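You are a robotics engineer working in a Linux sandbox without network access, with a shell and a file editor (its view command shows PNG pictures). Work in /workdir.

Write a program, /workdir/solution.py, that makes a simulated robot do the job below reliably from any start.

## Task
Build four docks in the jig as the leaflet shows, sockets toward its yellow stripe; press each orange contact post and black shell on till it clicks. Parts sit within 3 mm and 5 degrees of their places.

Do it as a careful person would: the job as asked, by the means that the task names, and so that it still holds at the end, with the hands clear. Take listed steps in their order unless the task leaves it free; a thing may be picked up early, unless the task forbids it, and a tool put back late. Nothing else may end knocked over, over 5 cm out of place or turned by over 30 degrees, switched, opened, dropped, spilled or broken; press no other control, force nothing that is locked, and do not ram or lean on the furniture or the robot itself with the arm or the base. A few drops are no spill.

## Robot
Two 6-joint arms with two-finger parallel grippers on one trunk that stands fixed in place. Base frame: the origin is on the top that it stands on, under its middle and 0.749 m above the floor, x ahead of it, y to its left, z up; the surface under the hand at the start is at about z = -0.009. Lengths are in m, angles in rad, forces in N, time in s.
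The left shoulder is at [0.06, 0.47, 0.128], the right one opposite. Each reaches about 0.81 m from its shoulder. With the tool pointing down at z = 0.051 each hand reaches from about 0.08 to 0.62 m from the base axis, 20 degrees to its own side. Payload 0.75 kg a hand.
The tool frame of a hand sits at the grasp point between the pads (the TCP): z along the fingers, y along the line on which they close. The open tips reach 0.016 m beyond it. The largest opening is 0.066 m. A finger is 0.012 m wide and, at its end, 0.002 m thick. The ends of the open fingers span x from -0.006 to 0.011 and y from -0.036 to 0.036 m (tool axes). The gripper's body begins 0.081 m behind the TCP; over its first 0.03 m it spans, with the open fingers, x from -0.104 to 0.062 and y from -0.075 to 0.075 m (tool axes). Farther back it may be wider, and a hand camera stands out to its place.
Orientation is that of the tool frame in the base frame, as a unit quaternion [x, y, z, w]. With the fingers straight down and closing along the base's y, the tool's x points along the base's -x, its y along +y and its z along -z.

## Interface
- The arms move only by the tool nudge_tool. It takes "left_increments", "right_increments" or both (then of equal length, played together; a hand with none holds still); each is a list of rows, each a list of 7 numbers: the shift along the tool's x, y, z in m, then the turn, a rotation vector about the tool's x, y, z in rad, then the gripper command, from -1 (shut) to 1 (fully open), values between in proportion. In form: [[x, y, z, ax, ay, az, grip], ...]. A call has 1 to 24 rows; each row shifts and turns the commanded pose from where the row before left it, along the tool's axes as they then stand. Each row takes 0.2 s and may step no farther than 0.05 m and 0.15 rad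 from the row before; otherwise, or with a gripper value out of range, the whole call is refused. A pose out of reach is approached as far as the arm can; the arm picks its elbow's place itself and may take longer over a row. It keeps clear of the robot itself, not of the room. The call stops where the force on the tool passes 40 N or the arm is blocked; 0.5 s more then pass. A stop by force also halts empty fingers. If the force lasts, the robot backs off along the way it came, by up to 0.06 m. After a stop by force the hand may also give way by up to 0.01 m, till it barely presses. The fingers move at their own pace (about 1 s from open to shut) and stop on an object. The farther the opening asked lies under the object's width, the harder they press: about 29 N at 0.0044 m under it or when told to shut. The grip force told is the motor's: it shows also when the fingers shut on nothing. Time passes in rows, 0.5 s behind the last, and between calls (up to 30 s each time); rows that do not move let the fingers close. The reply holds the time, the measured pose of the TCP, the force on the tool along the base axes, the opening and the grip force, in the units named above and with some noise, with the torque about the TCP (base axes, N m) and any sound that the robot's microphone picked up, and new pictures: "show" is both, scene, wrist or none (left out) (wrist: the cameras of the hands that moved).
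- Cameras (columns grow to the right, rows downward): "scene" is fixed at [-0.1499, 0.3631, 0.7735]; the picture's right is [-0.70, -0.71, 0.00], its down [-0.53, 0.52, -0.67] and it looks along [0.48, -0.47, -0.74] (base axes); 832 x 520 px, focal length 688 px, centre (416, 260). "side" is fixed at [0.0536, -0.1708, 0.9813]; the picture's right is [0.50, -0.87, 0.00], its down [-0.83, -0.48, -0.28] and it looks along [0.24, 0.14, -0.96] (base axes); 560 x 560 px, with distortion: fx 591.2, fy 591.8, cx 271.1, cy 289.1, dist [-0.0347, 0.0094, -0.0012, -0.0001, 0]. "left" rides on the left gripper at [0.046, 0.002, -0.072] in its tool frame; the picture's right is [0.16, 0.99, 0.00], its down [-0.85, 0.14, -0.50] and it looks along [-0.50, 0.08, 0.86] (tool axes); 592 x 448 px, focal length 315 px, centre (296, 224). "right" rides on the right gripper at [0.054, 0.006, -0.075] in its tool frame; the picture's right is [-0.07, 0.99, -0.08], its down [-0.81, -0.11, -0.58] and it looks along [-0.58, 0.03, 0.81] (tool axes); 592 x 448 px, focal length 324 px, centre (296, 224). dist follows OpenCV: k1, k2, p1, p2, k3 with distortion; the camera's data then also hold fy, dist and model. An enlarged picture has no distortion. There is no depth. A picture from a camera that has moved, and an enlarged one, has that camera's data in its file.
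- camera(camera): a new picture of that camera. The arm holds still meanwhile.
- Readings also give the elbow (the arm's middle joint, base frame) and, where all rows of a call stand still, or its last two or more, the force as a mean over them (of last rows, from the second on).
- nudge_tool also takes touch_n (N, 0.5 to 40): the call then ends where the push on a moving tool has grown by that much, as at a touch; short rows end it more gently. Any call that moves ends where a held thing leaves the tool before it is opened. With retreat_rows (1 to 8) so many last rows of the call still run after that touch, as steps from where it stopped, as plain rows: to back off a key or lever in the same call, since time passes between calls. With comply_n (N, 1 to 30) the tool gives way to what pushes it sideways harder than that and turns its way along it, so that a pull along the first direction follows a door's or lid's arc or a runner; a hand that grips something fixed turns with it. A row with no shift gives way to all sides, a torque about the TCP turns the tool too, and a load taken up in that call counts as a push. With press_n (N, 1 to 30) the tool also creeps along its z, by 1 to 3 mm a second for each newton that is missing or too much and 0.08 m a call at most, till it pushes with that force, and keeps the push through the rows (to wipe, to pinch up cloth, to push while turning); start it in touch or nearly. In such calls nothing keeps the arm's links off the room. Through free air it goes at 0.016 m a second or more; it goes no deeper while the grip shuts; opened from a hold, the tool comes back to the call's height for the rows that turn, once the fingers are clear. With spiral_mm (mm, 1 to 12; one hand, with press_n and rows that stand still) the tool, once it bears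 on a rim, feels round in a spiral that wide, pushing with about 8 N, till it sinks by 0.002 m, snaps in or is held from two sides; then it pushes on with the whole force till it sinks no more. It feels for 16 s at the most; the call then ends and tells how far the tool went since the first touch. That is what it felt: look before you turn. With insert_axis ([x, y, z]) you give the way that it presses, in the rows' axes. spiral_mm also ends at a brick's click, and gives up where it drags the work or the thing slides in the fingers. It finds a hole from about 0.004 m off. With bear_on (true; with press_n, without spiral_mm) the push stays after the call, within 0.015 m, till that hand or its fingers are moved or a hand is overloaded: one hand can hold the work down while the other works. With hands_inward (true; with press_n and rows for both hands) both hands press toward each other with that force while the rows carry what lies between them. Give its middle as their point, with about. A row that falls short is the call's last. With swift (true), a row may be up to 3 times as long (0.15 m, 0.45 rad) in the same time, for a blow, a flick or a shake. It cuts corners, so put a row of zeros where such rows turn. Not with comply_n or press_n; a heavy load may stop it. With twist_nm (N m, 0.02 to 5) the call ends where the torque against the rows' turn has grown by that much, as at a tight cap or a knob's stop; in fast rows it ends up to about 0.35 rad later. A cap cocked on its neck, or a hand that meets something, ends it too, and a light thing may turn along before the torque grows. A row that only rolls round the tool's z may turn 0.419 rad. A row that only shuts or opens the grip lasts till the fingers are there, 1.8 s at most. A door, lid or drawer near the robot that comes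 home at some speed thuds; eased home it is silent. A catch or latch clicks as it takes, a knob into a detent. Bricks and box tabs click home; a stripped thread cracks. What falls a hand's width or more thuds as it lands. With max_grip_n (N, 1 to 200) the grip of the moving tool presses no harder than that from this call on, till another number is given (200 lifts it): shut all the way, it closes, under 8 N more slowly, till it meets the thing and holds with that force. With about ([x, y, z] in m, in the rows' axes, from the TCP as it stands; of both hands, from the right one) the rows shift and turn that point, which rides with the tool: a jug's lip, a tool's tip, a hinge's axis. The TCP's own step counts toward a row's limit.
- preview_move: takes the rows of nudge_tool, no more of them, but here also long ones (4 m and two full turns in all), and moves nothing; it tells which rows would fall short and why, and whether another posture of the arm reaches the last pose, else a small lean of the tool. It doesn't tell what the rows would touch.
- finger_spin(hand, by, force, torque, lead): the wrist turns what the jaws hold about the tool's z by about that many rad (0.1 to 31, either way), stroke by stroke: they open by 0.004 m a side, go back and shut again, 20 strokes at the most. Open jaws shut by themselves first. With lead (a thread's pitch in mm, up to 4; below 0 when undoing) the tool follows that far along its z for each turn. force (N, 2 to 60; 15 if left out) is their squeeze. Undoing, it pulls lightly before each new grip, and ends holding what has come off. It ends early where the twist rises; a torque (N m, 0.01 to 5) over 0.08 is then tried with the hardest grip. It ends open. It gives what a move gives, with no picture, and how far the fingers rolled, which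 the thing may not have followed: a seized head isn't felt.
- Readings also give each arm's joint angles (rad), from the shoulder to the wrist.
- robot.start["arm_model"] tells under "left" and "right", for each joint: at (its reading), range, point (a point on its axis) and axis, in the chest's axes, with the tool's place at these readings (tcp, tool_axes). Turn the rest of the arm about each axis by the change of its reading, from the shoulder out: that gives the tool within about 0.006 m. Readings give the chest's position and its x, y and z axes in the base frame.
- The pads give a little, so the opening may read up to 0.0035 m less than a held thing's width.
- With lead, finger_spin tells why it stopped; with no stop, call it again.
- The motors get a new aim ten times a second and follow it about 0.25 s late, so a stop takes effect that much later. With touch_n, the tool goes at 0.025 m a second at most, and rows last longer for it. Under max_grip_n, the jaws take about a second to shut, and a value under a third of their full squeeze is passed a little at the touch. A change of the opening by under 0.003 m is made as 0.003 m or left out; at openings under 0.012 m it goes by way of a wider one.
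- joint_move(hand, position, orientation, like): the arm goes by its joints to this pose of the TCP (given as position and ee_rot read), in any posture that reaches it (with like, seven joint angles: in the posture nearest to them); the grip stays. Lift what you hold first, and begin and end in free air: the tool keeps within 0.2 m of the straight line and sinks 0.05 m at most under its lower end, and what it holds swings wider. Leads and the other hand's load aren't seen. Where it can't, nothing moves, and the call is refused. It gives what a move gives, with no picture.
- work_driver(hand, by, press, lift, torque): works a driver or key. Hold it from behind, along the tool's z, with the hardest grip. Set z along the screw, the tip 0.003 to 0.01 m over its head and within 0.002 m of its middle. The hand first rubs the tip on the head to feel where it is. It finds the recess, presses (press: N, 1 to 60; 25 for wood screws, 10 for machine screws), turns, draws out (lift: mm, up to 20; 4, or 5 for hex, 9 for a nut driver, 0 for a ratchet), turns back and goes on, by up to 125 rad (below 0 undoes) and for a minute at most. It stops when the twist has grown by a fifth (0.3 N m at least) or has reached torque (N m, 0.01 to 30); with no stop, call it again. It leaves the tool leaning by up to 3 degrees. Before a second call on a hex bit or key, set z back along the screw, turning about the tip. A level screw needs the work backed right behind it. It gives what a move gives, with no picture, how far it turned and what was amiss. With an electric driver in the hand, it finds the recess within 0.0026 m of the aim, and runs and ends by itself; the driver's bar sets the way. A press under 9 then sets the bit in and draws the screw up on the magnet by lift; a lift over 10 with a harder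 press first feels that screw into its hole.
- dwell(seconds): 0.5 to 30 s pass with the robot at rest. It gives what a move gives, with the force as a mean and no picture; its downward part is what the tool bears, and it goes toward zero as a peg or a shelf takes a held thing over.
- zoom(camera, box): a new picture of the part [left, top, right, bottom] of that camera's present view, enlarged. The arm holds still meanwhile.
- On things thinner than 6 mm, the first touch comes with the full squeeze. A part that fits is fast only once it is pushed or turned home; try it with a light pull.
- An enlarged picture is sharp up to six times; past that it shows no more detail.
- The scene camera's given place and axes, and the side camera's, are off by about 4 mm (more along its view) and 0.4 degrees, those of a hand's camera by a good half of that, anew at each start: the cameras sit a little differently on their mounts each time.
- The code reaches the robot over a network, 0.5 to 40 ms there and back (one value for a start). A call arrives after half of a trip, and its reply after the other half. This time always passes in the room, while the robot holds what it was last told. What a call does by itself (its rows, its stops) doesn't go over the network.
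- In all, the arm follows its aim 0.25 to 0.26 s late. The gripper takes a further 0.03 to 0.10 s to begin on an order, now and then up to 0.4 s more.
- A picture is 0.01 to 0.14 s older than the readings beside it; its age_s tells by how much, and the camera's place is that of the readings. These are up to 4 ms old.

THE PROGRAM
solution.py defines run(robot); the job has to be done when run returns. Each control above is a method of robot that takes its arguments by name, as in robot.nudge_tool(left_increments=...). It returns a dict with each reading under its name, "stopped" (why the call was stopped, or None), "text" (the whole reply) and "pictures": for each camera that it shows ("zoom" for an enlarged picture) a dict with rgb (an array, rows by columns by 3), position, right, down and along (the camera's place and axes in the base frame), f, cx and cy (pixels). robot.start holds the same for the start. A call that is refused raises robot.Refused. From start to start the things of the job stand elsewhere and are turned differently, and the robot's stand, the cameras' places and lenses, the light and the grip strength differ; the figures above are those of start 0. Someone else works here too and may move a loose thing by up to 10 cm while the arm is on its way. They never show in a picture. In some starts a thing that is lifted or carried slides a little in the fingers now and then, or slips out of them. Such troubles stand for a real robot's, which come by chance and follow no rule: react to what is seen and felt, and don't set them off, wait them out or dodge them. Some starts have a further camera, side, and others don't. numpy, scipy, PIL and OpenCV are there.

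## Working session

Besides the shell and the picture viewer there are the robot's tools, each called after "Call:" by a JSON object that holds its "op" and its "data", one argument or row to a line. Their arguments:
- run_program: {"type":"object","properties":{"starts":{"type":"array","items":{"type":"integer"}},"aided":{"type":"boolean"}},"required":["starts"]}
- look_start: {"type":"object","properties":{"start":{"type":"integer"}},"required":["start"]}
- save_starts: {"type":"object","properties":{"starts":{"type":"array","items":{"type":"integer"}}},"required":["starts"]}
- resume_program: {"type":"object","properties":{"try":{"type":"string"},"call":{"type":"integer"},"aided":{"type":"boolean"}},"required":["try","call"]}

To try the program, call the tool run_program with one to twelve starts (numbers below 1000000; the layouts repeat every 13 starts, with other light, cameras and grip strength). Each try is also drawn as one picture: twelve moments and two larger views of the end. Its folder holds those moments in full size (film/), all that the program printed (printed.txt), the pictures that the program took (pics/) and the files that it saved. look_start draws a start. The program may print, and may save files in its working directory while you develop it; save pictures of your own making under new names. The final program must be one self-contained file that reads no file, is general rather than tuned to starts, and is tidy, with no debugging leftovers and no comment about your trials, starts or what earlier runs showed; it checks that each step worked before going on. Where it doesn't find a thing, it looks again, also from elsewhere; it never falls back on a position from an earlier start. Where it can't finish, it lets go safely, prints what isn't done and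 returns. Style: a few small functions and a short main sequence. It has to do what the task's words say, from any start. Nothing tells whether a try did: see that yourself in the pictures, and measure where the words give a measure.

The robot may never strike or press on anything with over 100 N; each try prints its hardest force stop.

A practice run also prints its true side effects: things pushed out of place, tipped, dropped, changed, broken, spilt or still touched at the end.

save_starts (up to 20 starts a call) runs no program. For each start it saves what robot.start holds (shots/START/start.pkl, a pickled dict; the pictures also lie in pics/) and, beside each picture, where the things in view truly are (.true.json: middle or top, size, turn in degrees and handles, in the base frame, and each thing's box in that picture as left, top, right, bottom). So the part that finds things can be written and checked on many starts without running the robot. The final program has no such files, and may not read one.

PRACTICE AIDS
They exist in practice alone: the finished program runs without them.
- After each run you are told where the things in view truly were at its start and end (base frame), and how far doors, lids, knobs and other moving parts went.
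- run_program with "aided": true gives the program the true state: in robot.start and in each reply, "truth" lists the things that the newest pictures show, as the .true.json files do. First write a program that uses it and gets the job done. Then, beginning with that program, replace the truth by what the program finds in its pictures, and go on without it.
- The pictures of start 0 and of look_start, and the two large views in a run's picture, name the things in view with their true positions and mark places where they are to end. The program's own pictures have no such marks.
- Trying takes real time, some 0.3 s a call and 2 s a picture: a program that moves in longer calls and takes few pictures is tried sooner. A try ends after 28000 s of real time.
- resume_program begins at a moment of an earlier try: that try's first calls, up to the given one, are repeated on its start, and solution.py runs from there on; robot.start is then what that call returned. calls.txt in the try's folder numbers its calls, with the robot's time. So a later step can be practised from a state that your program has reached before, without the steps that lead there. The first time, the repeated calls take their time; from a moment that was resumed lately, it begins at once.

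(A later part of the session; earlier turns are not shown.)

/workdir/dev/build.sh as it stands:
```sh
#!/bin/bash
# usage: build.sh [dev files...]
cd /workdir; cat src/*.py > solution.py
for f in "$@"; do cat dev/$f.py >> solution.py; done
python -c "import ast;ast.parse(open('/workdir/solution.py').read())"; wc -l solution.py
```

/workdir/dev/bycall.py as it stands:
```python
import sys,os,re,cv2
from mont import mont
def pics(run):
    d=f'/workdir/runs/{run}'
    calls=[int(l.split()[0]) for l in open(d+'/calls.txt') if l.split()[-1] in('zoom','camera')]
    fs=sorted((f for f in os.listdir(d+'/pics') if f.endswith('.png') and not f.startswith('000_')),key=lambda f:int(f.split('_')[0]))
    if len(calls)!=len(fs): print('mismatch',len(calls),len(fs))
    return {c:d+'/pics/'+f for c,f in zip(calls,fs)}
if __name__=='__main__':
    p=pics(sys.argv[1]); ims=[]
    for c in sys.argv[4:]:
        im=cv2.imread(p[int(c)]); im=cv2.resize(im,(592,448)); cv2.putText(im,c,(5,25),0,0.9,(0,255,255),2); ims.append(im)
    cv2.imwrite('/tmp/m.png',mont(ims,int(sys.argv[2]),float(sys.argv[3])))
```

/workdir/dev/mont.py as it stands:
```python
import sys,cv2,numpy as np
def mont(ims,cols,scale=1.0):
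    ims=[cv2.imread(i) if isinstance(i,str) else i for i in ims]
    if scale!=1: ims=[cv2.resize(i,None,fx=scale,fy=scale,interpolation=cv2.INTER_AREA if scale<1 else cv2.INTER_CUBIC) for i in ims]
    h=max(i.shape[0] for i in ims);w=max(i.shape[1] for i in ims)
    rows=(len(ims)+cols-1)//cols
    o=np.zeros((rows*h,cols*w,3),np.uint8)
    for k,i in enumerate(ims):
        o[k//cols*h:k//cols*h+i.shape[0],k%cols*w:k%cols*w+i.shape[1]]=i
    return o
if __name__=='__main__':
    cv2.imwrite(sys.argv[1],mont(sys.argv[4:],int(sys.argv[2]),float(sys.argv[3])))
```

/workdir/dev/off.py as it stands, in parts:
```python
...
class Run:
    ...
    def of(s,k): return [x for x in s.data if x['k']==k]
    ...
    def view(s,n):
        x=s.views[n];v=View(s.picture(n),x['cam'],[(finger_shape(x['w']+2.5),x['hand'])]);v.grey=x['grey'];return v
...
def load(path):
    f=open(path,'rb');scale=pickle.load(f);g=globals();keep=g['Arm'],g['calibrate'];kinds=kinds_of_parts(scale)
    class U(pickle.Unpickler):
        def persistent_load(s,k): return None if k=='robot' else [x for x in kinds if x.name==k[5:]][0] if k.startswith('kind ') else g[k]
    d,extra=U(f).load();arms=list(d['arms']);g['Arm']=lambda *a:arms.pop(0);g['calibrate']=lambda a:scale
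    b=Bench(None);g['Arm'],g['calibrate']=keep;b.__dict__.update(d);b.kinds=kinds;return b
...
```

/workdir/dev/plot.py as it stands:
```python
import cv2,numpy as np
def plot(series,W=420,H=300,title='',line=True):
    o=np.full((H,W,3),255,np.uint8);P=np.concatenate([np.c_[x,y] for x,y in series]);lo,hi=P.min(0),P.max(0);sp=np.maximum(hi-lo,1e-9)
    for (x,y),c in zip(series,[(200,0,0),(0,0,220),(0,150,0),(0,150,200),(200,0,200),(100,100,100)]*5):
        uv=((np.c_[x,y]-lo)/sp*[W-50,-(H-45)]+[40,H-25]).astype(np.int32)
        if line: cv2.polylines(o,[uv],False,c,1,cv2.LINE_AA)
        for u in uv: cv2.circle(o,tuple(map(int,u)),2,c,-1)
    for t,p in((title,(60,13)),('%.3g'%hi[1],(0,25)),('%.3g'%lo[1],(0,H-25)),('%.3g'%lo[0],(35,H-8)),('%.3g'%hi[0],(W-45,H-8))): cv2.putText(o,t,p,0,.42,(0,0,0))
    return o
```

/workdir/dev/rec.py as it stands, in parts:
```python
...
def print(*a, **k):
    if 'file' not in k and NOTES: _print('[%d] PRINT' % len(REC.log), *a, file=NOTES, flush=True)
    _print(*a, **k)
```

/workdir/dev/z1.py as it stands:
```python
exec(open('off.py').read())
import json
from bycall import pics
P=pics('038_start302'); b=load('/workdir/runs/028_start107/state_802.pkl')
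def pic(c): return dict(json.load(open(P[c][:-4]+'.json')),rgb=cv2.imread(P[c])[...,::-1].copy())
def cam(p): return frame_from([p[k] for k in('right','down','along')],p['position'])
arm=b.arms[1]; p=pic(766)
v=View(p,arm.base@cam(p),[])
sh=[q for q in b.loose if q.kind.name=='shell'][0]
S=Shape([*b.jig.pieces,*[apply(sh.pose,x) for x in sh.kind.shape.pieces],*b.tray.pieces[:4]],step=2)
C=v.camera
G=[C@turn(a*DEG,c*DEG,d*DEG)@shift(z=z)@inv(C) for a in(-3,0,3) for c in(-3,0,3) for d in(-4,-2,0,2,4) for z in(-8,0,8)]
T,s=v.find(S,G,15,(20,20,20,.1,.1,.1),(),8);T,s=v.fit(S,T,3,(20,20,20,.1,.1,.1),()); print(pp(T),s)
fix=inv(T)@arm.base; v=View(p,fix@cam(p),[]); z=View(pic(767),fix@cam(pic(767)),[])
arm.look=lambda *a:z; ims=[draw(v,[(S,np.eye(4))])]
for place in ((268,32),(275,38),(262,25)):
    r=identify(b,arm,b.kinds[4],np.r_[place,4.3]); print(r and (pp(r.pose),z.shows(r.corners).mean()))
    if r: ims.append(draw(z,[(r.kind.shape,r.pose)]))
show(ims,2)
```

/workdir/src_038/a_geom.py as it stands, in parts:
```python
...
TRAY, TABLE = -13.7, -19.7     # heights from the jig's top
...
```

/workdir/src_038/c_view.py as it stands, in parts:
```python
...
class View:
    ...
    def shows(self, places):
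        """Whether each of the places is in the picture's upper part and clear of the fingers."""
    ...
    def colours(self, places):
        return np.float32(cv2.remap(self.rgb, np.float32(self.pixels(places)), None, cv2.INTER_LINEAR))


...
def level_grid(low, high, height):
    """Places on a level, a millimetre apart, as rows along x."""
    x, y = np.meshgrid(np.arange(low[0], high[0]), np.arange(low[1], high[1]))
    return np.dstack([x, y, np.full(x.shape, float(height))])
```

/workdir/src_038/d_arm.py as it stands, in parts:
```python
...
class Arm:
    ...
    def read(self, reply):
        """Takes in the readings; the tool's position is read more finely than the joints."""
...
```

```bash
cd /workdir; cat src/a_geom.py; cat src/b_shapes.py; cat dev/rec.py
```

```text
"""Builds four docks in the jig: plate, board, ring, post and shell, as on the leaflet.

Wire models of the parts are fitted to the edges in the hand cameras' pictures, and the
hands are steered by what they see. Lengths are in mm and angles in rad.
"""
import contextlib
import functools
import itertools
from dataclasses import dataclass, replace

import cv2
import numpy as np
from scipy.optimize import least_squares
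from scipy.spatial import ConvexHull
from scipy.spatial.transform import Rotation

DEG = np.pi / 180
inv, norm = np.linalg.inv, np.linalg.norm

NESTS = (-105, -35, 35, 105)   # along the jig, from its middle
TRAY, TABLE = -13.7, -19.7     # heights from the jig's top
WALL = 578                     # how far along the jig an elbow may go, for the wall at the table's end


# ---------------------------------------------------------------- poses

def pose(rot, place=(0, 0, 0)):
    out = np.eye(4)
    out[:3, :3], out[:3, 3] = rot, place
    return out


def shift(x=0.0, y=0.0, z=0.0):
    return pose(np.eye(3), (x, y, z))


def turn(x=0.0, y=0.0, z=0.0):
    return pose(cv2.Rodrigues(np.array([x, y, z], float))[0])


def moved(frame, step):
    """The frame after a shift and a turn about its own origin, both in the outer axes."""
    return pose(turn(*step[3:])[:3, :3] @ frame[:3, :3], frame[:3, 3] + step[:3])


def between(start, end):
    """The step that moved() needs to get from one frame to another."""
    spin = Rotation.from_matrix(end[:3, :3] @ start[:3, :3].T).as_rotvec()
    return np.r_[end[:3, 3] - start[:3, 3], spin]


def apply(frame, points):
    return np.asarray(points) @ frame[:3, :3].T + frame[:3, 3]


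def unit(vectors):
    return vectors / (norm(vectors, axis=-1, keepdims=True) + 1e-12)


def yaw_of(frame):
    return np.arctan2(frame[1, 0], frame[0, 0])


def tilt_of(frame):
    return np.arccos(np.clip(frame[2, 2], -1, 1))


def flattened(frame):
    """The frame tipped onto its nearest face."""
    up = frame[:3, abs(frame[2, :3]).argmax()]
    return moved(frame, np.r_[0, 0, 0, unit(np.cross(up * up[2], (0, 0, 1))) * np.arccos(min(1, abs(up[2])))])


def lengths(way):
    """How far along a way each of its points lies."""
    return np.r_[0, norm(np.diff(way, axis=0), axis=1).cumsum()]


def along(way, distances):
    """The places so far along a way."""
    return np.transpose([np.interp(distances, lengths(way), column) for column in np.transpose(way)])


def spaced(way, step):
    """The same way in even steps."""
    length = lengths(way)[-1]
    return along(way, np.linspace(0, length, 2 + int(length / step)))


def frame_from(axes, place):
    """A pose from the robot's figures: three axes, and a place in m."""
    return pose(Rotation.from_matrix(np.transpose(axes)).as_matrix(), np.array(place) * 1e3)


# ---------------------------------------------------------------- wire models

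def outline(half_x, half_y, z, radius=0.0, x=0.0, y=0.0, slope=0.0):
    """The corners of a rectangle with rounded corners, anticlockwise."""
    arc = np.linspace(0, np.pi / 2, 4 if radius else 1)
    signs = [(1, 1), (-1, 1), (-1, -1), (1, -1)]
    points = np.concatenate([np.c_[x + sx * (half_x - radius) + radius * np.cos(arc + k * np.pi / 2),
                                   y + sy * (half_y - radius) + radius * np.sin(arc + k * np.pi / 2)]
                             for k, (sx, sy) in enumerate(signs)])
    return np.c_[points, z + slope * points[:, 1]]


def circle(radius, z, x=0.0, y=0.0):
    arc = np.linspace(0, 2 * np.pi, 24 if radius > 5 else 16, endpoint=False)
    return np.c_[x + radius * np.cos(arc), y + radius * np.sin(arc), np.full_like(arc, z)]


def box(half_x, half_y, low, high, radius=0.0, x=0.0, y=0.0):
    return [outline(half_x, half_y, z, radius, x, y) for z in (low, high)]


def edges_of(loops):
    """Each edge of a stack of loops: its two ends and the normals of the faces beside it."""
    caps = [unit(np.cross(loop, np.roll(loop, -1, 0)).sum(0)) * np.ones_like(loop) for loop in loops[[0, -1]]]
    onward = np.roll(loops, -1, 1)
    if len(loops) == 1:
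        return np.stack([loops[0], onward[0], *caps], 1)
    sides = unit(np.cross(onward[1:] - loops[:-1], loops[1:] - onward[:-1]))
    faces = np.concatenate([[-caps[0]], sides, [caps[1]]])
    level = np.stack([loops, onward, faces[:-1], faces[1:]], 2)
    upright = np.stack([loops[:-1], loops[1:], np.roll(sides, 1, 1), sides], 2)
    return np.concatenate([level, upright]).reshape(-1, 4, 3)


class Shape:
    """Convex solids (stacks of loops) and marks (single loops), sampled along their edges."""

    def __init__(self, pieces, scale=1.0, step=1.0, creases=True):
        self.pieces = pieces = [np.array(piece) * scale for piece in pieces]
        self.corners = np.concatenate([piece.reshape(-1, 3) for piece in pieces])
        self.middle = (self.corners.min(0) + self.corners.max(0)) / 2
        self.radius = norm(self.corners - self.middle, axis=1).max()
        self.solids = [np.unique(ConvexHull(piece.reshape(-1, 3)).equations.round(5), axis=0)
                       for piece in pieces if len(piece) > 1]
        edges = np.concatenate([edges_of(piece) for piece in pieces])
        length = norm(edges[:, 1] - edges[:, 0], axis=1) / step / scale
        counts = np.maximum(1, length.round().astype(int))
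        shares = np.concatenate([(np.arange(count) + 0.5) / count for count in counts])[:, None]
        first, second, *self.faces = np.repeat(edges, counts, 0).transpose(1, 0, 2)
        self.points, self.ways = first + shares * (second - first), unit(second - first)
        self.weights = np.repeat(length / counts, counts)
        marked = (self.faces[0] == self.faces[1]).all(1)
        self.sharp = marked | (((self.faces[0] * self.faces[1]).sum(1) < 0.6) & creases)
        self.raised = self.points + 1.6 * marked[:, None] * self.faces[0]   # marks may lie a little under the surface

    def hides(self, eye, points, margin):
        """Which of the points the shape, grown by the margin, hides from the eye."""
        hidden = np.zeros(len(points), bool)
        for planes in self.solids:
            near, far = (place @ planes[:, :3].T + planes[:, 3] - margin for place in (eye, points))
            share = near / (near - far + 1e-12)
            enters = np.where(near > 0, np.where(far >= 0, 2, share), 0).max(1)
            hidden |= enters < np.where((near <= 0) & (far > 0), share, 1).min(1)
        return hidden

    def showing(self, eye):
        """The samples that show as edges from the eye."""
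        one, other = ((unit(eye - self.points) * face).sum(1) for face in self.faces)
        chosen = np.flatnonzero(((one > 0) != (other > 0)) | (self.sharp & (np.minimum(one, other) > 0.15)))
        return chosen[~self.hides(eye, self.raised[chosen], -0.03)]

    def distance(self, points):
        """About how far each of the points lies outside the shape."""
        return np.min([(points @ planes[:, :3].T + planes[:, 3]).max(-1) for planes in self.solids], 0)


def finger_shape(width):
    """The fingers in the hand's frame: origin between their tips, z toward the wrist, y across."""
    return Shape([[outline(4.98, 0.84, 0, 0, 0, side * (width / 2 + 0.77)),
                   outline(15.8, 7.63, 39.24, 0, 3.02, side * (width / 2 + 11.33))] for side in (1, -1)], creases=False)


def body_shape(width):
    """The rest of the hand, with its camera, in the same frame."""
    roots = [[outline(half, 9, z, 0, 2, side * (width / 2 + out))
              for half, z, out in ((16, 39, 11), (29, 65, 15), (24, 95, 13))] for side in (1, -1)]
    blocks = [box(21, 76, 95, 120), box(38, 38, 120, 240), box(12, 14, 86, 130, 0, -49), box(50, 30, 117, 175, 0, 67)]
    return Shape(roots + blocks, step=5)


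def jig_shape(scale):
    lugs = [box(2.59, 5.01, 0, 2.23, 0, nest + x, y) for nest in NESTS for x in (-23.83, 23.83) for y in (-20.38, 20.38)]
    lugs += [box(11.17, 2.61, 0, 2.23, 0, nest, y) for nest in NESTS for y in (-34.33, 34.33)]
    return Shape([box(145.6, 48.37, -11.6, 0, 0, 0, 1.57), [outline(141.6, 5.22, 0.05, 0, 0, 44.68)], *lugs], scale, 2.0)


def tray_shape(scale):
    """What stands out from the tray: its rim and the stands on which the parts come."""
    rim = [piece for side in (1, -1) for piece in (box(341, 1.7, TRAY, TRAY + 3.5, 0, 0, 71.4 + side * 126),
                                                   box(1.7, 126, TRAY, TRAY + 3.5, 0, side * 339, 71.4))]
    stands = [piece for k in range(4) for piece in ([circle(6.55, z, 44.3 * k - 151.2, 87) for z in (TRAY, TRAY + 4)],
                                                    box(7.5, 5.6, TRAY, TRAY + 4.7, 0, 42.6 * k + 24.2, 87),
                                                    box(13, 20, TRAY, TRAY + 6, 0, 68.4 * k - 101.4, 153))]
    return Shape(rim + stands, scale, 2.0)


def leaflet_shape(scale):
    """The room behind the tray in which the leaflet leans."""
    return Shape([[outline(300, 100, TABLE, 0, 0, 305), outline(300, 25, 310, 0, 0, 380)]], scale, 30)


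def robot_shape(arms):
    """The pole and the arms' feet, in the base frame."""
    pole = [[circle(radius, z) for z in (-20, top)] for radius, top in ((58, 45), (38, 110), (22, 600))]
    feet = [piece for x, y, _ in (arm.chain.points[1] for arm in arms)
            for piece in (box(104, 104, -20, 15, 0, x, y), [circle(88, z, x, y) for z in (0, 90)])]
    return Shape(pole + feet, step=10)


def plate_shape(scale):
    pegs = [[circle(2.08, 2.5, 0, 10.55), circle(2.08, 16.5, 0, 10.55), circle(0.94, 18.8, 0, 10.55)],
            [circle(1.73, 2.5, 8.6, -22.38), circle(1.73, 9.15, 8.6, -22.38), circle(0.94, 12.05, 8.6, -22.38)]]
    pairs = [piece for side in (1, -1) for piece in (box(0.95, 18.8, 2.5, 8.2, 0, side * 16.96),
                                                     box(11.27, 1.77, 2.5, 4.63, 0, 0, side * 20.05),
                                                     box(2.8, 0.37, 2.5, 6.6, 0, -9.5, side * 28.25))]
    return Shape([box(20.5, 31, 0, 2.5, 4.6), [outline(9.47, 2.57, 2.55, 0, 2.86, 25.68)], *pegs, *pairs], scale)


def board_shape(scale):
    marks = [outline(5.0, 3.08, 9.8, 0, 0, -8.41), circle(2.78, 1.45, 0, 10.52), circle(2.47, 1.45, 8.61, -22.32)]
    marks += [circle(0.97, 1.45, x, y) for x, y in ((11.94, 23.26), (-11.94, 23.26), (-11.94, -23.26), (11.94, -16.03))]
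    return Shape([box(14.11, 26, 0, 1.4), box(7.53, 5.64, 1.4, 9.77, 0, 0, -8.41), box(3.61, 2.84, 1.4, 4.08, 0, 0, 24.86),
                  box(2.83, 2.38, 1.4, 2.36, 0, -2.88, -20.31), *[[mark] for mark in marks]], scale, 0.8)


def ring_shape(scale):
    return Shape([[circle(9.05, 0), circle(9.05, 7.6)], [circle(2.64, 7.65)], [circle(2.64, -0.05)[::-1]]], scale, 0.6)


def post_shape(scale):
    body = [outline(6.6 - bevel, 4.23 - bevel, z, 0.71 - bevel)
            for bevel, z in ((0.5, 7.02), (0, 7.52), (0, 25.31), (0.5, 25.81))]
    pins = [[circle(0.71, z, x) for z in (25.81, 31.74)] for x in (-3.02, 3.02)]
    return Shape([body, box(4.6, 2.66, 0, 7.02), *pins], scale, 0.5)


def shell_shape(scale):
    walls = [outline(20.7, 31.1, 0, 4.25), outline(20.71, 31.11, 3.63, 4.25),
             outline(15.42, 28.35, 34.81, 4.69, slope=0.162), outline(14.59, 27.48, 36.73, 3.78, slope=0.162)]
    marks = [outline(12.97, 25.84, 36.73, 2.15, slope=0.162), outline(5.05, 2.03, 35.35, 0, 0, -8.53, 0.162),
             outline(7.13, 9.64, 35.35, 1.5, 1.9, 12.22, 0.162)]
    return Shape([walls, *[[mark] for mark in marks]], scale)


# ================================================================ DEV
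import pickle, time, traceback
np.set_printoptions(precision=2, suppress=True, linewidth=220)
class Recorder:
    def __init__(s, robot):
        s.robot = robot; s.start = robot.start; s.Refused = robot.Refused; s.log = []; s.real = 0
    def __getattr__(s, name):
        def call(**kw):
            t = time.time()
            try: r = getattr(s.robot, name)(**kw)
            except s.Refused as e:
                note('REFUSED', name, e); s.log.append((name, kw, dict(refused=str(e)))); raise
            s.real += time.time() - t
            k = dict(r); k['pictures'] = {c: {a: b for a, b in p.items() if a != 'rgb'} for c, p in r.get('pictures', {}).items()}
            s.log.append((name, kw, k)); return r
        return call
REC = None; NOTES = None; DATA = []
def note(*a):
    print('[%d]' % len(REC.log), *[('%.2f' % x) if isinstance(x, (float, np.floating)) else x for x in a], file=NOTES, flush=True)
def pp(T):
    return '(%.1f %.1f %.1f | %.1f %.1f %.1f)' % (*T[:3, 3], *Rotation.from_matrix(T[:3, :3]).as_euler('xyz', degrees=True))
def dd(d): return np.r_[d[:3], d[3:] / DEG]
_follow = Arm.follow
def follow(s, path, *a, **k):
    q0, lag, fr = s.angles, s.lag.copy(), s.friction.copy()
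    _follow(s, path, *a, **k)
    DATA.append(dict(k='follow', n=len(REC.log), h=s.name, q0=q0, goal=path[-1], prev=([q0] + list(path))[-2], q=s.angles, aim=s.aim, lag=lag, fr=fr, rows=len(path), lev=s.chain.levers(s.angles)))
Arm.follow = follow
_main = globals().get('run')
def run(robot):
    global REC, NOTES
    REC = Recorder(robot); NOTES = NOTES or open('notes.txt', 'w'); t = time.time()
    try: (globals().get('main') or _main)(REC)
    except Exception: print(traceback.format_exc()[-1500:])
    finally:
        if type(robot).__name__ != 'Replay': pickle.dump(dict(start=robot.start, log=REC.log, data=DATA), open('rec.pkl', 'wb'))
_view_of = Arm.view_of
def view_of(s, p):
    v = _view_of(s, p); v.n = len(REC.log); v.arm = s.name; v.width = s.width
    if p is not s.lens: DATA.append(dict(k='view', n=v.n, h=s.name, cam=v.camera, hand=s.hand, w=s.width, grey=s.grey))
    return v
Arm.view_of = view_of
_identify = identify
def identify(bench, arm, kind, place):
    FINDS.clear(); r = _identify(bench, arm, kind, place)
    if r: LAST[0] = min(FINDS, key=lambda f: norm(between(f[0], r.pose)[3:]) + (norm(f[0][:2, 3] - r.pose[:2, 3]) > 12))
    DATA.append(dict(k='identify', n=len(REC.log), kind=kind.name, place=place, scale=bench.scale, grey=arm.grey, res=LAST[0], ok=r is not None, parts=[(p.kind.name, p.pose) for p in bench.parts]))
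    note('  identify', kind.name, pp(LAST[0][0]), LAST[0][1], 'ok' if r else 'NO'); return r
LAST = [None]; _find = View.find
def find(s, *a, **k):
    LAST[0] = _find(s, *a, **k); FINDS[:] = FINDS[-1:] + LAST; return LAST[0]
FINDS = []
View.find = find
import os, resource
class _P(pickle.Pickler):
    def persistent_id(s, o):
        if o is REC: return 'robot'
        if isinstance(o, Kind): return 'kind ' + o.name
        if isinstance(o, type) and o.__name__ in ('Arm', 'Chain', 'Part', 'Shape', 'Bench'): return o.__name__
def checkpoint(bench, tag='', **extra):
    with open('state_%d.pkl' % len(REC.log), 'wb') as f:
        pickle.dump(bench.scale, f); _P(f).dump((dict(arms=bench.arms, loose=bench.loose, docks=bench.docks, busy=bench.busy, tried=bench.tried, clicks=bench.clicks), extra))
    note('CHECKPOINT', tag)
def restore(path=None):
    f = open(path or open('/workdir/dev/resume.txt').read().strip(), 'rb'); scale = pickle.load(f)
    g = globals(); keep = g['Arm'], g['calibrate']; g['Arm'] = lambda *a: None; g['calibrate'] = lambda a: scale
    kinds = kinds_of_parts(scale)
    class U(pickle.Unpickler):
        def persistent_load(s, k):
            return REC if k == 'robot' else keep[0] if k == 'Arm' else [x for x in kinds if x.name == k[5:]][0] if k.startswith('kind ') else g[k]
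    d, extra = U(f).load(); arms = list(d['arms']); g['Arm'] = lambda *a: arms.pop(0)
    b = Bench(REC); g['Arm'], g['calibrate'] = keep; b.__dict__.update(d); b.kinds = kinds
    for a in b.arms:
        if a.name + '_width' in REC.start:
            old = a.hand; a.read(REC.start); note('restored', a.name, dd(between(old, a.hand)))
    return b, extra
def tracker(fn, held):
    def call(bench, view, part, *a):
        guess = part.pose; FITS.clear(); r = fn(bench, view, part, *a)
        if held: LAST[0] = [x for x in FITS if x[0] is part.pose][0]
        DATA.append(dict(k='track', n=view.n, kind=part.kind.name, guess=guess, scale=bench.scale, res=LAST[0], cam=view.camera, args=(a[:2], held), parts=[(p.kind.name, p.pose) for p in bench.parts if p is not part and norm(p.middle - part.middle) < 130]))
        if not QUIET or not r: note('  held' if held else '  track', part.kind.name, pp(LAST[0][0]), LAST[0][1], 'moved', ds(between(guess, LAST[0][0])))
        SC.append(LAST[0][1]); return r
    return call
track, track_held = tracker(track, None), tracker(track_held, True)
import collections
FITS = collections.deque(maxlen=200); _fit = View.fit
def fit(s, *a, **k):
    FITS.append(_fit(s, *a, **k)); return FITS[-1]
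View.fit = fit
QUIET = False; SC = []
def ds(d): return '[%.2f %.2f %.2f|%.1f %.1f %.1f]' % tuple(dd(d))
def fz(arm): return 'F(%.0f %.0f %.0f)' % tuple(arm.reply[arm.name + '_wrist_force'])
_sight_nest = sight_nest
def sight_nest(bench, arm, view, nest, cover=()):
    cam = view.camera
    try: _sight_nest(bench, arm, view, nest, cover)
    finally:
        SC.append(LAST[0][1]); DATA.append(dict(k='track', n=view.n, kind='jig', res=LAST[0], cam=cam))
        if not QUIET: note('  jig', pp(LAST[0][0]), LAST[0][1])
_miss = Hold.miss
def miss(s, nest):
    global QUIET
    QUIET = True; SC.clear(); h = s.held
    try: r = _miss(s, nest)
    finally: QUIET = False
    N = s.bench.nests[nest]
    note('  miss', ds(r), 'sc', *SC, 'goal', ds(between(s.move.goal, s.goal)), 'trim', ds(between(N, s.arm.trim @ N)), 'slid %.1f' % norm((h - s.held)[:3, 3]), fz(s.arm))
    DATA.append(dict(k='miss', n=len(REC.log), kind=s.part.kind.name, miss=r, h=s.arm.name, hand=s.arm.hand, q=s.arm.angles)); return r
Hold.miss = miss
_push = Arm.push
def push(s, force):
    H = s.hand; _push(s, force); note('  push', force, fz(s), ds(between(H, s.hand)), s.reply.get('heard') or '')
Arm.push = push
_plan = plan
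def plan(bench, parts, nest):
    t = time.process_time(); m = _plan(bench, parts, nest)
    note('PLAN', m.part.kind.name, nest, m.cost, m.arm.name, pp(m.part.pose), 'grip', pp(m.grip.hand), 'to', pp(m.goal), 'spare %.0f' % (m.opening - m.grip.width), 'cpu %.1f' % (time.process_time() - t), 'lag', (m.arm.lag * 1e3).round()); return m
_advance = advance
def advance(bench, nest):
    name = (bench.lacking(nest) or bench.kinds)[0].name
    checkpoint(bench, '%s nest %d %s' % (name, nest, [sum(p.kind is k for p in bench.parts) for k in bench.kinds]))
    if os.path.exists('/workdir/dev/STOP'): raise RuntimeError('stop file')
    TRIES.append((name, nest))
    if TRIES.count(TRIES[-1]) > 9: raise RuntimeError('too many tries')
    return _advance(bench, nest)
_refit = refit
def refit(bench, view, part, cover=()):
    ok = _refit(bench, view, part, cover); r = FITS[-1]; SC.append(r[1])
    DATA.append(dict(k='refit', n=view.n, kind=part.kind.name, res=r, cam=view.camera, guess=part.pose))
    if not ok or (not QUIET and r[1] != 0.5): note('  refit', part.kind.name, pp(r[0]), r[1])
    return ok
_plan_aside = plan_aside
def plan_aside(bench, part, nest):
    m = _plan_aside(bench, part, nest); note('ASIDE', m.part.kind.name, m.cost, m.arm.name, pp(m.part.pose), 'to', pp(m.goal)); return m
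import warnings; warnings.filterwarnings('ignore', 'Gimbal')
TRIES = []
_inspect = inspect
def inspect(bench, arm, part, nest):
    try: _inspect(bench, arm, part, nest)
    finally:
        d = min((between(bench.nests[nest] @ s, LAST[0][0]) for s in part.kind.seats), key=lambda d: norm(d[3:]))
        DATA.append(dict(k='inspect', n=len(REC.log), kind=part.kind.name, off=d, score=LAST[0][1])); note('  inspect', ds(d))
_settle = Arm.settle
def settle(s, goal, slack, point=np.eye(4)):
    n = len(REC.log); _settle(s, goal, slack, point)
    DATA.append(dict(k='settle', n=len(REC.log), steps=len(REC.log) - n, slack=slack, miss=between(s.hand @ point, goal @ point), q=s.angles))
Arm.settle = settle
_grip = Arm.grip
def grip(s, opening, force=200):
    _grip(s, opening, force); note('  grip %.1f got %.1f' % (opening, s.width), pp(s.hand))
Arm.grip = grip
_print = print
def print(*a, **k):
    if 'file' not in k and NOTES: _print('[%d] PRINT' % len(REC.log), *a, file=NOTES, flush=True)
    _print(*a, **k)
```

```bash
cd /workdir; ls runs | tr '\n' ' '; df -h /workdir | tail -1; cat runs/038_start302/printed.txt
```

```text
002_start0 003_start0 004_start0 005_start0 006_start0 006_start5 006_start8 007_start0 008_start0 008_start3 008_start8 009_start3 010_start3 011_start14 011_start15 011_start16 011_start17 011_start18 011_start19 011_start20 011_start21 011_start22 011_start23 011_start24 011_start25 012_start0 012_start5 013_start0 014_start0 015_start0 016_start0 016_start3 016_start5 017_start3 018_start3 019_start3 020_start3 021_start0 021_start1 021_start2 021_start3 021_start4 021_start5 022_start10 022_start11 022_start12 022_start4 022_start6 022_start7 022_start8 022_start9 023_start9 024_start9 025_start27 025_start29 025_start31 025_start32 025_start34 025_start35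 025_start36 025_start38 026_start26 026_start28 026_start30 026_start33 026_start37 026_start42 026_start45 026_start48 027_start28 028_start100 028_start101 028_start102 028_start103 028_start104 028_start105 028_start106 028_start107 028_start108 028_start109 029_start110 029_start111 029_start112 029_start113 029_start114 029_start115 029_start116 029_start117 029_start118 029_start119 030_start200 030_start201 030_start202 030_start203 030_start204 030_start205 030_start206 030_start207 030_start208 030_start209 031_start209 032_start209 033_start209 034_start116 035_start103 035_start108 035_start114 035_start116 035_start117 035_start209 035_start33 035_start36 036_start108 037_start101 037_start108 037_start114 037_start116 037_start209 037_start26 038_start300 038_start301 038_start302 038_start303 038_start304 038_start305 038_start306 038_start307 038_start308 038_start309 /dev/vda        252G   16G   66G  20% /
Setback: a post is not where it was.
Setback: a post is not where it was.
Setback: a post is not where it was.
Setback: a post is not where it was.
Setback: a post is not where it was.
Setback: a post is not where it was.
Setback: no shell can be brought to nest 2.
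Setback: no shell can be brought to nest 2.
Setback: no shell can be brought to nest 2.
Setback: no shell can be brought to nest 2.
Setback: no shell can be brought to nest 2.
Setback: no shell can be brought to nest 2.
Setback: no shell can be brought to nest 2.
Setback: no shell can be brought to nest 2.
Setback: no shell can be brought to nest 2.
Setback: no shell can be brought to nest 2.
Setback: no shell can be brought to nest 2.
Setback: no shell can be brought to nest 2.
Setback: no shell can be brought to nest 2.
Setback: no shell can be brought to nest 2.
Setback: no shell can be brought to nest 2.
Setback: no shell can be brought to nest 2.
Setback: no shell can be brought to nest 2.
Dock 1 is done.
Dock 2 lacks its shell.
Dock 3 is done.
Dock 4 is done.
```

```bash
cd /workdir/dev; cat > z2.py <<'EOF'
exec(open('off.py').read())
out=[]
for pat in ('028*','029*','037*'):
  for f in sorted(glob.glob('/workdir/runs/%s/rec.pkl'%pat)):
    r=Run(os.path.dirname(f))
    first=min(x['n'] for x in r.of('identify'))-1
    for n,x in r.views.items():
        if n<first or r.log[n-1][0]!='camera': continue
        try: v=r.view(n)
        except Exception as e: continue
        t=level_grid((-320,60),(320,180),TRAY); s=v.shows(t)
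        old=np.median(v.colours(t)[s],0).mean() if s.mean()>0.1 else np.nan
        t=level_grid((-325,-45),(325,185),TRAY); s2=v.shows(t)&((abs(t[...,0])>155)|(t[...,1]>58))
        c=v.colours(t)[s2]
        new=[np.percentile(c,p,axis=0).mean() if len(c)>100 else np.nan for p in (50,60,70,80)]
        out.append((r.name,x['h'],n,s.mean(),old,s2.mean(),*new))
pickle.dump(out,open('/tmp/grey.pkl','wb'))
EOF
time python z2.py; cat > z3.py <<'EOF'
import pickle,numpy as np,collections
np.set_printoptions(precision=2,suppress=True,linewidth=200)
o=pickle.load(open('/tmp/grey.pkl','rb'));G=collections.defaultdict(list)
for x in o: G[x[:2]].append(x)
R=[]
for k,v in G.items():
    A=np.array([x[2:] for x in v],float); ref=np.nanmedian(A[:,5])
    for a,x in zip(A,v): R.append((k,a[0],a[1],a[3],*(a[[2,4,5,6,7]]/ref)))
A=np.array([r[1:] for r in R]);print(len(A))
for j,n in enumerate(['old','p50','p60','p70','p80']):
    for cov in (0,0.05,0.1):
        c=A[A[:,2]>cov,3+j];c=c[~np.isnan(c)];print(n,cov,len(c),np.percentile(c,[0,0.5,2,10,50,90,98,99.5,100]))
for i in np.argsort(np.nan_to_num(A[:,3],nan=1))[:12]: print(R[i][0],A[i])
print()
for i in np.argsort(np.nan_to_num(A[:,4],nan=1))[:8]: print(R[i][0],A[i])
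print()
for i in np.argsort(-np.nan_to_num(A[:,6],nan=1))[:8]: print(R[i][0],A[i])
EOF
python z3.py
```

```text
1188
old 0 1074 [0.26 0.52 0.72 0.86 0.96 1.05 1.12 1.17 1.2 ]
old 0.05 1074 [0.26 0.52 0.72 0.86 0.96 1.05 1.12 1.17 1.2 ]
old 0.1 1060 [0.26 0.51 0.72 0.86 0.95 1.05 1.11 1.15 1.19]
p50 0 1188 [0.21 0.33 0.65 0.85 0.97 1.07 1.13 1.18 1.21]
p50 0.05 1140 [0.24 0.47 0.72 0.85 0.97 1.07 1.13 1.17 1.19]
p50 0.1 1095 [0.46 0.64 0.75 0.86 0.97 1.07 1.13 1.16 1.19]
p60 0 1188 [0.28 0.49 0.77 0.9  1.   1.1  1.16 1.2  1.22]
p60 0.05 1140 [0.28 0.74 0.8  0.9  1.   1.1  1.16 1.19 1.21]
p60 0.1 1095 [0.69 0.75 0.83 0.91 1.   1.09 1.16 1.19 1.21]
p70 0 1188 [0.32 0.74 0.85 0.93 1.03 1.12 1.18 1.22 1.32]
p70 0.05 1140 [0.35 0.8  0.87 0.94 1.03 1.13 1.18 1.22 1.32]
p70 0.1 1095 [0.77 0.83 0.88 0.94 1.03 1.13 1.18 1.22 1.32]
p80 0 1188 [0.37 0.82 0.9  0.97 1.06 1.16 1.23 1.28 1.43]
p80 0.05 1140 [0.66 0.88 0.91 0.97 1.06 1.16 1.23 1.28 1.43]
p80 0.1 1095 [0.84 0.89 0.91 0.97 1.06 1.16 1.23 1.28 1.43]
('029/110', 'right') [167.     0.2    0.21   0.26   0.65   0.82   0.92   0.99]
('028/104', 'right') [1202.      0.1     0.12    0.38    0.46    0.82    0.92    0.97]
('028/104', 'right') [902.     0.1    0.11   0.39   0.48   0.84   0.93   0.96]
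('028/105', 'right') [326.     0.16   0.19   0.43   0.67   0.76   0.88   0.95]
('028/107', 'right') [563.     0.13   0.18   0.47   0.84   0.94   1.03   1.1 ]
('029/118', 'right') [309.     0.14   0.19   0.49   0.68   0.76   0.85   0.91]
('037/209', 'right') [387.     0.21   0.23   0.57   0.59   0.76   0.85   0.9 ]
('037/108', 'right') [278.     0.17   0.19   0.58   0.59   0.69   0.79   0.85]
('029/110', 'right') [393.     0.23   0.18   0.6    0.64   0.77   0.9    1.  ]
('028/102', 'right') [263.     0.24   0.23   0.61   0.61   0.73   0.84   0.91]
('028/108', 'right') [254.     0.17   0.19   0.61   0.63   0.74   0.86   0.92]
('028/104', 'right') [327.     0.12   0.18   0.66   0.71   0.79   0.84   0.91]

('028/101', 'right') [402.     0.     0.02    nan   0.21   0.31   0.32   0.37]
('037/101', 'right') [669.     0.04   0.07    nan   0.24   0.28   0.35   0.66]
('029/119', 'right') [985.     0.     0.03    nan   0.27   0.36   0.39   0.81]
('028/101', 'right') [842.     0.     0.03    nan   0.29   0.43   0.67   0.74]
('037/101', 'right') [1285.      0.      0.03     nan    0.31    0.49    0.73    0.81]
('037/101', 'right') [635.     0.     0.03    nan   0.32   0.54   0.74   0.82]
('028/101', 'right') [535.     0.     0.03    nan   0.33   0.45   0.74   0.82]
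('037/101', 'right') [963.     0.     0.03    nan   0.34   0.54   0.77   0.84]

('028/102', 'right') [1045.      0.25    0.21    1.06    1.14    1.2     1.32    1.35]
('037/101', 'right') [1038.      0.23    0.13    1.11    1.1     1.19    1.24    1.27]
('029/112', 'left') [125.     0.39   0.22   1.17   1.18   1.2    1.24   1.29]
('029/116', 'left') [80.    0.46  0.25  1.18  1.18  1.2   1.23  1.27]
('029/112', 'right') [949.     0.     0.01    nan   1.21   1.22   1.22   1.23]
('028/105', 'left') [140.     0.15   0.19   1.15   1.17   1.19   1.22   1.4 ]
('029/116', 'right') [1030.      0.06    0.1      nan    1.19    1.21    1.22    1.24]
('029/114', 'right') [1092.      0.3     0.16    1.19    1.19    1.21    1.22    1.23]
real	1m3.586s
user	0m57.574s
sys	0m4.796s
```

```bash
cd /workdir/dev; sed -i 's/z=View(pic(767),fix@cam(pic(767)),\[\])/C2=fix@cam(pic(767)); z=View(pic(767),C2,[(finger_shape(68.5),C2@inv(arm.mount))])/' z1.py; python z1.py
```

```text
(-6.2 20.2 -6.9 | 2.1 0.5 0.0) 0.7890083909523241
None
None
None
```

```bash
cd /workdir/dev; ./build.sh rec; ls STOP 2>/dev/null
```

```text
1786 solution.py
```

Call:
{"op": "run_program", "data": {
  "starts": [302]
}}

```text
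start 302: the program ran to its end; ended at 2908 s after 1279 calls; force stops 0; side effects: none; picture: runs/039_start302/film.png
truly, at the start (base frame, m): base plate middle [0.3, 0.172, 0.009], turned -120.0 degrees; circuit board middle [0.414, 0.047, 0.012], turned -101.0 degrees; ring weight middle [0.342, 0.102, 0.004], turned -10.0 degrees; base plate middle [0.348, 0.355, 0.004], turned 6.0 degrees; circuit board middle [0.401, -0.021, 0.012], turned -101.0 degrees; ring weight middle [0.348, 0.065, 0.008], turned -101.0 degrees; base plate middle [0.38, 0.178, 0.009], turned -137.0 degrees; circuit board middle [0.389, -0.089, 0.012], turned -101.0 degrees; ring weight middle [0.34, 0.022, 0.008], turned -101.0 degrees; base plate middle [0.443, 0.231, 0.009], turned 75.0 degrees; circuit board middle [0.376, -0.157, 0.012], turned -101.0 degrees; ring weight middle [0.347, -0.008, 0.004], turned 37.0 degrees; contact post middle [0.307, -0.057, 0.016], turned -113.0 degrees; dock shell middle [0.218, -0.231, 0.021], turned 3.0 degrees; contact post middle [0.325, -0.17, 0.004], turned -128.0 degrees; dock shell middle [0.197, -0.32, 0.021], turned -61.0 degrees
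truly, at the end (base frame, m): base plate middle [0.263, 0.078, 0.023], turned -101.0 degrees; circuit board middle [0.263, 0.078, 0.024], turned -101.0 degrees; ring weight middle [0.273, 0.076, 0.024], turned -32.0 degrees; base plate middle [0.223, -0.13, 0.023], turned -101.0 degrees; circuit board middle [0.249, 0.008, 0.024], turned -101.0 degrees; ring weight middle [0.259, 0.007, 0.024], turned -107.0 degrees; base plate middle [0.236, -0.061, 0.023], turned -101.0 degrees; circuit board middle [0.238, -0.061, 0.024], turned -101.0 degrees; ring weight middle [0.247, -0.063, 0.024], turned -77.0 degrees; base plate middle [0.249, 0.009, 0.023], turned -101.0 degrees; circuit board middle [0.224, -0.13, 0.024], turned -101.0 degrees; ring weight middle [0.233, -0.132, 0.024], turned 125.0 degrees; contact post middle [0.254, 0.08, 0.038], turned -101.0 degrees; dock shell middle [0.263, 0.078, 0.037], turned -101.0 degrees; contact post middle [0.214, -0.129, 0.038], turned -100.0 degrees; dock shell middle [0.249, 0.009, 0.037], turned -101.0 degrees
Dock 1 is done.
Dock 2 is done.
Dock 3 is done.
Dock 4 is done.
calls 1279 real 3267 in robot 2761 cpu 501 MB [259, 231]
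```

```bash
cd /workdir; grep -n "identify shell\|PLAN shell\|PRINT\|PLAN post" runs/039_start302/notes.txt | cut -c1-220
```

```text
16:[95]   identify shell (205.9 127.2 -16.1 | -0.5 0.1 -22.7) 0.97 ok
24:[106]   identify shell (204.0 127.0 -16.7 | 0.0 0.5 -22.6) 0.97 ok
25:[107]   identify shell (280.6 94.4 -17.0 | -0.1 0.1 -51.7) 0.97 ok
28:[112]   identify shell (281.6 95.8 -17.9 | -0.6 0.3 -51.6) 0.97 ok
29:[113]   identify shell (297.4 10.0 -18.1 | 0.7 0.4 40.0) 0.95 ok
30:[114]   identify shell (206.1 14.4 -17.5 | 0.4 -0.0 103.7) 0.94 ok
102:[248] PLAN post 0 2.71 left (17.6 68.9 -13.9 | 0.0 -0.0 168.0) grip (0.0 0.0 14.8 | 0.0 -8.0 -90.0) to (-106.6 -8.5 8.0 | 0.0 0.0 180.0) spare 14 cpu 0.5 lag [-0. 12. -4. -3. -4. -1.]
104:[252] PLAN post 0 2.70 left (18.3 69.1 -13.6 | -0.0 -0.0 -12.7) grip (0.0 0.0 14.8 | 0.0 -8.0 90.0) to (-106.6 -8.5 8.0 | 0.0 0.0 0.0) spare 14 cpu 0.4 lag [ 0. 13. -4. -3. -4. -1.]
121:[285] PLAN shell 0 7.61 right (206.5 13.3 -13.9 | 0.0 -0.0 103.7) grip (0.0 0.0 15.2 | 0.0 0.0 -90.0) to (-106.6 0.0 2.5 | 0.0 0.0 0.0) spare 14 cpu 1.6 lag [-0. 11. -9. -2. -0. -0.]
122:[293]   identify shell (206.4 14.4 -15.8 | 0.6 -0.2 103.8) 0.95 ok
123:[293] PLAN shell 0 7.61 right (206.4 13.8 -13.9 | 0.0 -0.0 103.8) grip (0.0 0.0 15.2 | 0.0 0.0 -90.0) to (-106.6 0.0 2.5 | 0.0 0.0 0.0) spare 14 cpu 1.6 lag [  0.  10. -10.  -1.   1.  -0.]
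213:[514] PLAN post 3 14.59 right (132.8 121.6 -9.6 | 90.0 0.0 -26.7) grip (-0.0 -1.0 16.2 | -90.0 90.0 0.0) to (147.2 -86.2 -15.7 | 90.0 0.0 18.3) spare 14 cpu 32.9 lag [  0.  15. -15.   1.   4.  -1.]
216:[518] PLAN post 3 14.58 right (132.9 121.7 -9.6 | 90.0 0.0 -26.7) grip (-0.0 -1.0 16.2 | -90.0 90.0 0.0) to (147.2 -86.2 -15.7 | 90.0 0.0 18.3) spare 14 cpu 32.7 lag [ -1.  14. -13.   1.   3.  -3.]
228:[541] PLAN post 3 10.76 right (147.0 -86.9 -15.5 | 90.1 -0.1 18.4) grip (0.0 0.0 16.8 | -0.0 40.0 90.0) to (152.3 -101.5 -20.0 | 0.0 0.0 90.0) spare 14 cpu 10.8 lag [ -1.  12. -13.   2.   5.  -0.]
230:[545] PLAN post 3 10.74 right (146.5 -87.6 -15.6 | 90.0 0.0 18.6) grip (0.0 0.0 16.8 | -0.0 40.0 90.0) to (152.3 -101.5 -20.0 | 0.0 0.0 90.0) spare 14 cpu 11.0 lag [ -2.  14. -13.   1.   3.  -0.]
242:[575] PLAN post 3 0.91 right (153.4 -101.6 -18.6 | -0.4 0.0 90.0) grip (0.0 0.0 14.2 | 0.0 0.0 90.0) to (106.6 -8.5 8.0 | 0.0 0.0 0.0) spare 14 cpu 0.4 lag [ -4.  15. -11.  -1.   5.  -5.]
244:[579] PLAN post 3 0.89 right (153.2 -102.7 -20.0 | 0.0 0.0 89.7) grip (0.0 0.0 14.2 | 0.0 0.0 90.0) to (106.6 -8.5 8.0 | 0.0 0.0 0.0) spare 14 cpu 0.4 lag [ -4.  15. -10.  -1.   3.  -5.]
263:[614] PLAN shell 3 3.86 right (296.5 8.7 -13.9 | 0.0 0.0 40.0) grip (0.0 0.0 15.2 | 0.0 0.0 -90.0) to (106.6 0.0 2.5 | 0.0 0.0 0.0) spare 14 cpu 1.1 lag [-2. 13. -9.  4. -1. -4.]
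264:[617] PLAN shell 3 3.89 right (204.6 126.0 -13.9 | 0.0 0.0 -22.6) grip (0.0 0.0 15.2 | 0.0 0.0 -90.0) to (106.6 0.0 2.5 | 0.0 0.0 0.0) spare 14 cpu 0.7 lag [-2. 14. -8.  3.  0. -2.]
347:[771] PLAN post 2 16.97 right (131.5 58.3 -9.8 | 83.1 -0.3 145.7) grip (-0.0 -1.0 16.2 | -90.0 -90.0 0.0) to (168.1 -98.5 -15.7 | 90.0 -0.0 -79.3) spare 9 cpu 20.9 lag [-1.  8. -3.  1. -1. -1.]
350:[776] PLAN post 2 16.98 right (132.3 58.2 -8.5 | 90.0 0.0 146.2) grip (-0.0 -1.0 16.2 | -90.0 -90.0 0.0) to (168.1 -98.4 -15.7 | 90.0 0.0 -78.8) spare 9 cpu 19.4 lag [-1.  8. -3.  0. -2.  0.]
362:[803] PLAN post 2 10.40 right (167.6 -99.9 -15.5 | 90.0 -0.1 -79.2) grip (0.0 0.0 17.2 | 0.0 -48.0 -90.0) to (152.3 -101.5 -20.0 | 0.0 0.0 180.0) spare 14 cpu 6.3 lag [-3.  6. -4.  0.  3. -4.]
364:[808] PLAN post 2 10.34 right (166.8 -101.5 -15.2 | 90.0 -0.0 -79.2) grip (0.0 0.0 17.2 | 0.0 -48.0 -90.0) to (152.3 -101.5 -20.0 | 0.0 0.0 180.0) spare 14 cpu 6.3 lag [-3.  6. -2.  1.  1. -4.]
376:[837] PLAN post 2 0.87 right (151.9 -99.4 -19.7 | -0.5 0.0 -179.9) grip (0.0 0.0 14.2 | 0.0 0.0 -90.0) to (35.5 -8.5 8.0 | 0.0 0.0 180.0) spare 14 cpu 0.3 lag [ 1.  4.  2. -3.  3. -1.]
378:[843] PLAN post 2 0.84 right (151.8 -101.3 -19.8 | -0.0 0.0 0.2) grip (0.0 0.0 14.2 | 0.0 0.0 90.0) to (35.5 -8.5 8.0 | 0.0 0.0 0.0) spare 14 cpu 0.3 lag [ 2.  5.  1. -1.  3. -2.]
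397:[892] PLAN shell 2 5.78 right (280.9 93.5 -13.9 | -0.0 0.0 -51.6) grip (0.0 0.0 15.2 | 0.0 0.0 -90.0) to (35.5 0.0 2.5 | 0.0 0.0 0.0) spare 14 cpu 0.5 lag [ 2.  7. -3. -1.  2. -1.]
398:[896]   identify shell (280.4 94.7 -16.2 | -0.1 0.5 -51.6) 0.98 ok
399:[896] PLAN shell 2 5.78 right (280.4 93.9 -13.9 | -0.0 0.0 -51.6) grip (0.0 0.0 15.2 | 0.0 0.0 -90.0) to (35.5 0.0 2.5 | 0.0 0.0 0.0) spare 14 cpu 0.5 lag [ 3.  8. -4. -2.  3. -1.]
481:[1054] PLAN post 1 19.84 right (160.4 61.6 -9.6 | 90.0 -0.0 151.4) grip (-0.0 -1.0 16.2 | -90.0 0.0 0.0) to (147.7 -86.1 -15.7 | 90.0 -0.0 16.4) spare 9 cpu 11.2 lag [-0. 15. -9. -1.  1.  1.]
483:[1064] PLAN post 1 19.84 right (160.1 61.5 -9.6 | 90.0 0.0 151.3) grip (-0.0 -1.0 16.2 | -90.0 0.0 0.0) to (147.7 -86.1 -15.7 | 90.0 0.0 16.3) spare 9 cpu 10.7 lag [-0. 11. -6. -1.  1.  1.]
495:[1101] PLAN post 1 11.25 right (147.3 -86.8 -15.7 | 90.0 0.1 16.5) grip (0.0 0.0 17.2 | 0.0 -48.0 -90.0) to (152.3 -101.5 -20.0 | 0.0 0.0 180.0) spare 14 cpu 3.3 lag [  1.  10. -10.   0.   3.   2.]
497:[1106] PLAN post 1 11.25 right (147.7 -87.8 -15.6 | 90.0 0.0 16.7) grip (0.0 0.0 17.2 | 0.0 -48.0 -90.0) to (152.3 -101.5 -20.0 | 0.0 0.0 180.0) spare 14 cpu 3.4 lag [ 1. 11. -9.  1.  3. -3.]
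509:[1136] PLAN post 1 1.36 right (152.3 -100.2 -19.6 | -0.2 -0.1 179.7) grip (0.0 0.0 14.2 | 0.0 0.0 -90.0) to (-35.5 -8.5 8.0 | 0.0 0.0 180.0) spare 14 cpu 0.2 lag [-5.  5. -5. -3.  3. -7.]
511:[1142] PLAN post 1 1.35 right (151.9 -102.3 -19.9 | -0.0 0.0 -0.6) grip (0.0 0.0 14.2 | 0.0 0.0 90.0) to (-35.5 -8.5 8.0 | 0.0 0.0 0.0) spare 14 cpu 0.2 lag [-4.  7. -6. -1.  3. -7.]
529:[1205]   identify shell (297.2 10.2 -18.0 | 0.6 0.4 40.1) 0.92 ok
530:[1205] PLAN shell 1 5.74 right (296.3 8.9 -13.9 | 0.0 0.0 40.1) grip (0.0 0.0 15.2 | 0.0 0.0 -90.0) to (-35.5 0.0 2.5 | 0.0 0.0 0.0) spare 14 cpu 0.4 lag [ 0. 14. -9.  0.  4.  1.]
531:[1208]   identify shell (297.4 9.7 -17.1 | 0.0 0.0 39.8) 0.98 ok
532:[1208] PLAN shell 1 5.74 right (296.9 8.7 -13.9 | 0.0 0.0 39.8) grip (0.0 0.0 15.2 | 0.0 0.0 -90.0) to (-35.5 0.0 2.5 | 0.0 0.0 0.0) spare 14 cpu 0.4 lag [  0.  11. -10.   0.   5.   0.]
560:[1279] PRINT Dock 1 is done.
561:[1279] PRINT Dock 2 is done.
562:[1279] PRINT Dock 3 is done.
563:[1279] PRINT Dock 4 is done.
564:[1279] PRINT calls 1279 real 3267 in robot 2761 cpu 501 MB [259, 231]
```

```bash
cd /workdir; md5sum solution.py; wc -l solution.py; diff -r src src_038 && echo same; uptime; ps aux --sort=-%cpu | head -5 | cut -c1-200; cat dev/bycall.py
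```

```text
a830341196682a75f8e07420939b5bc2  solution.py
1786 solution.py
same
 08:42:45 up 23:25,  0 users,  load average: 0.02, 0.14, 0.16
USER       PID %CPU %MEM    VSZ   RSS TTY      STAT START   TIME COMMAND
root         1  0.6  0.3  67528 14580 ?        S<Ll Jan04   8:50 /process_api --firecracker-init --addr 0.0.0.0:2024 --max-ws-buffer-size 32768 --block-local-connections --log-vsock-port 5002 --contro
root     18203  0.5  0.0      0     0 ?        I    04:46   1:16 [kdamond.0]
root     19365  0.0  0.0      0     0 ?        I    08:09   0:00 [kworker/1:2-cgroup_pidlist_destroy]
import sys,os,re,cv2
from mont import mont
def pics(run):
    d=f'/workdir/runs/{run}'
    calls=[int(l.split()[0]) for l in open(d+'/calls.txt') if l.split()[-1] in('zoom','camera')]
    fs=sorted((f for f in os.listdir(d+'/pics') if f.endswith('.png') and not f.startswith('000_')),key=lambda f:int(f.split('_')[0]))
    if len(calls)!=len(fs): print('mismatch',len(calls),len(fs))
    return {c:d+'/pics/'+f for c,f in zip(calls,fs)}
if __name__=='__main__':
    p=pics(sys.argv[1]); ims=[]
    for c in sys.argv[4:]:
        im=cv2.imread(p[int(c)]); im=cv2.resize(im,(592,448)); cv2.putText(im,c,(5,25),0,0.9,(0,255,255),2); ims.append(im)
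    cv2.imwrite('/tmp/m.png',mont(ims,int(sys.argv[2]),float(sys.argv[3])))
```

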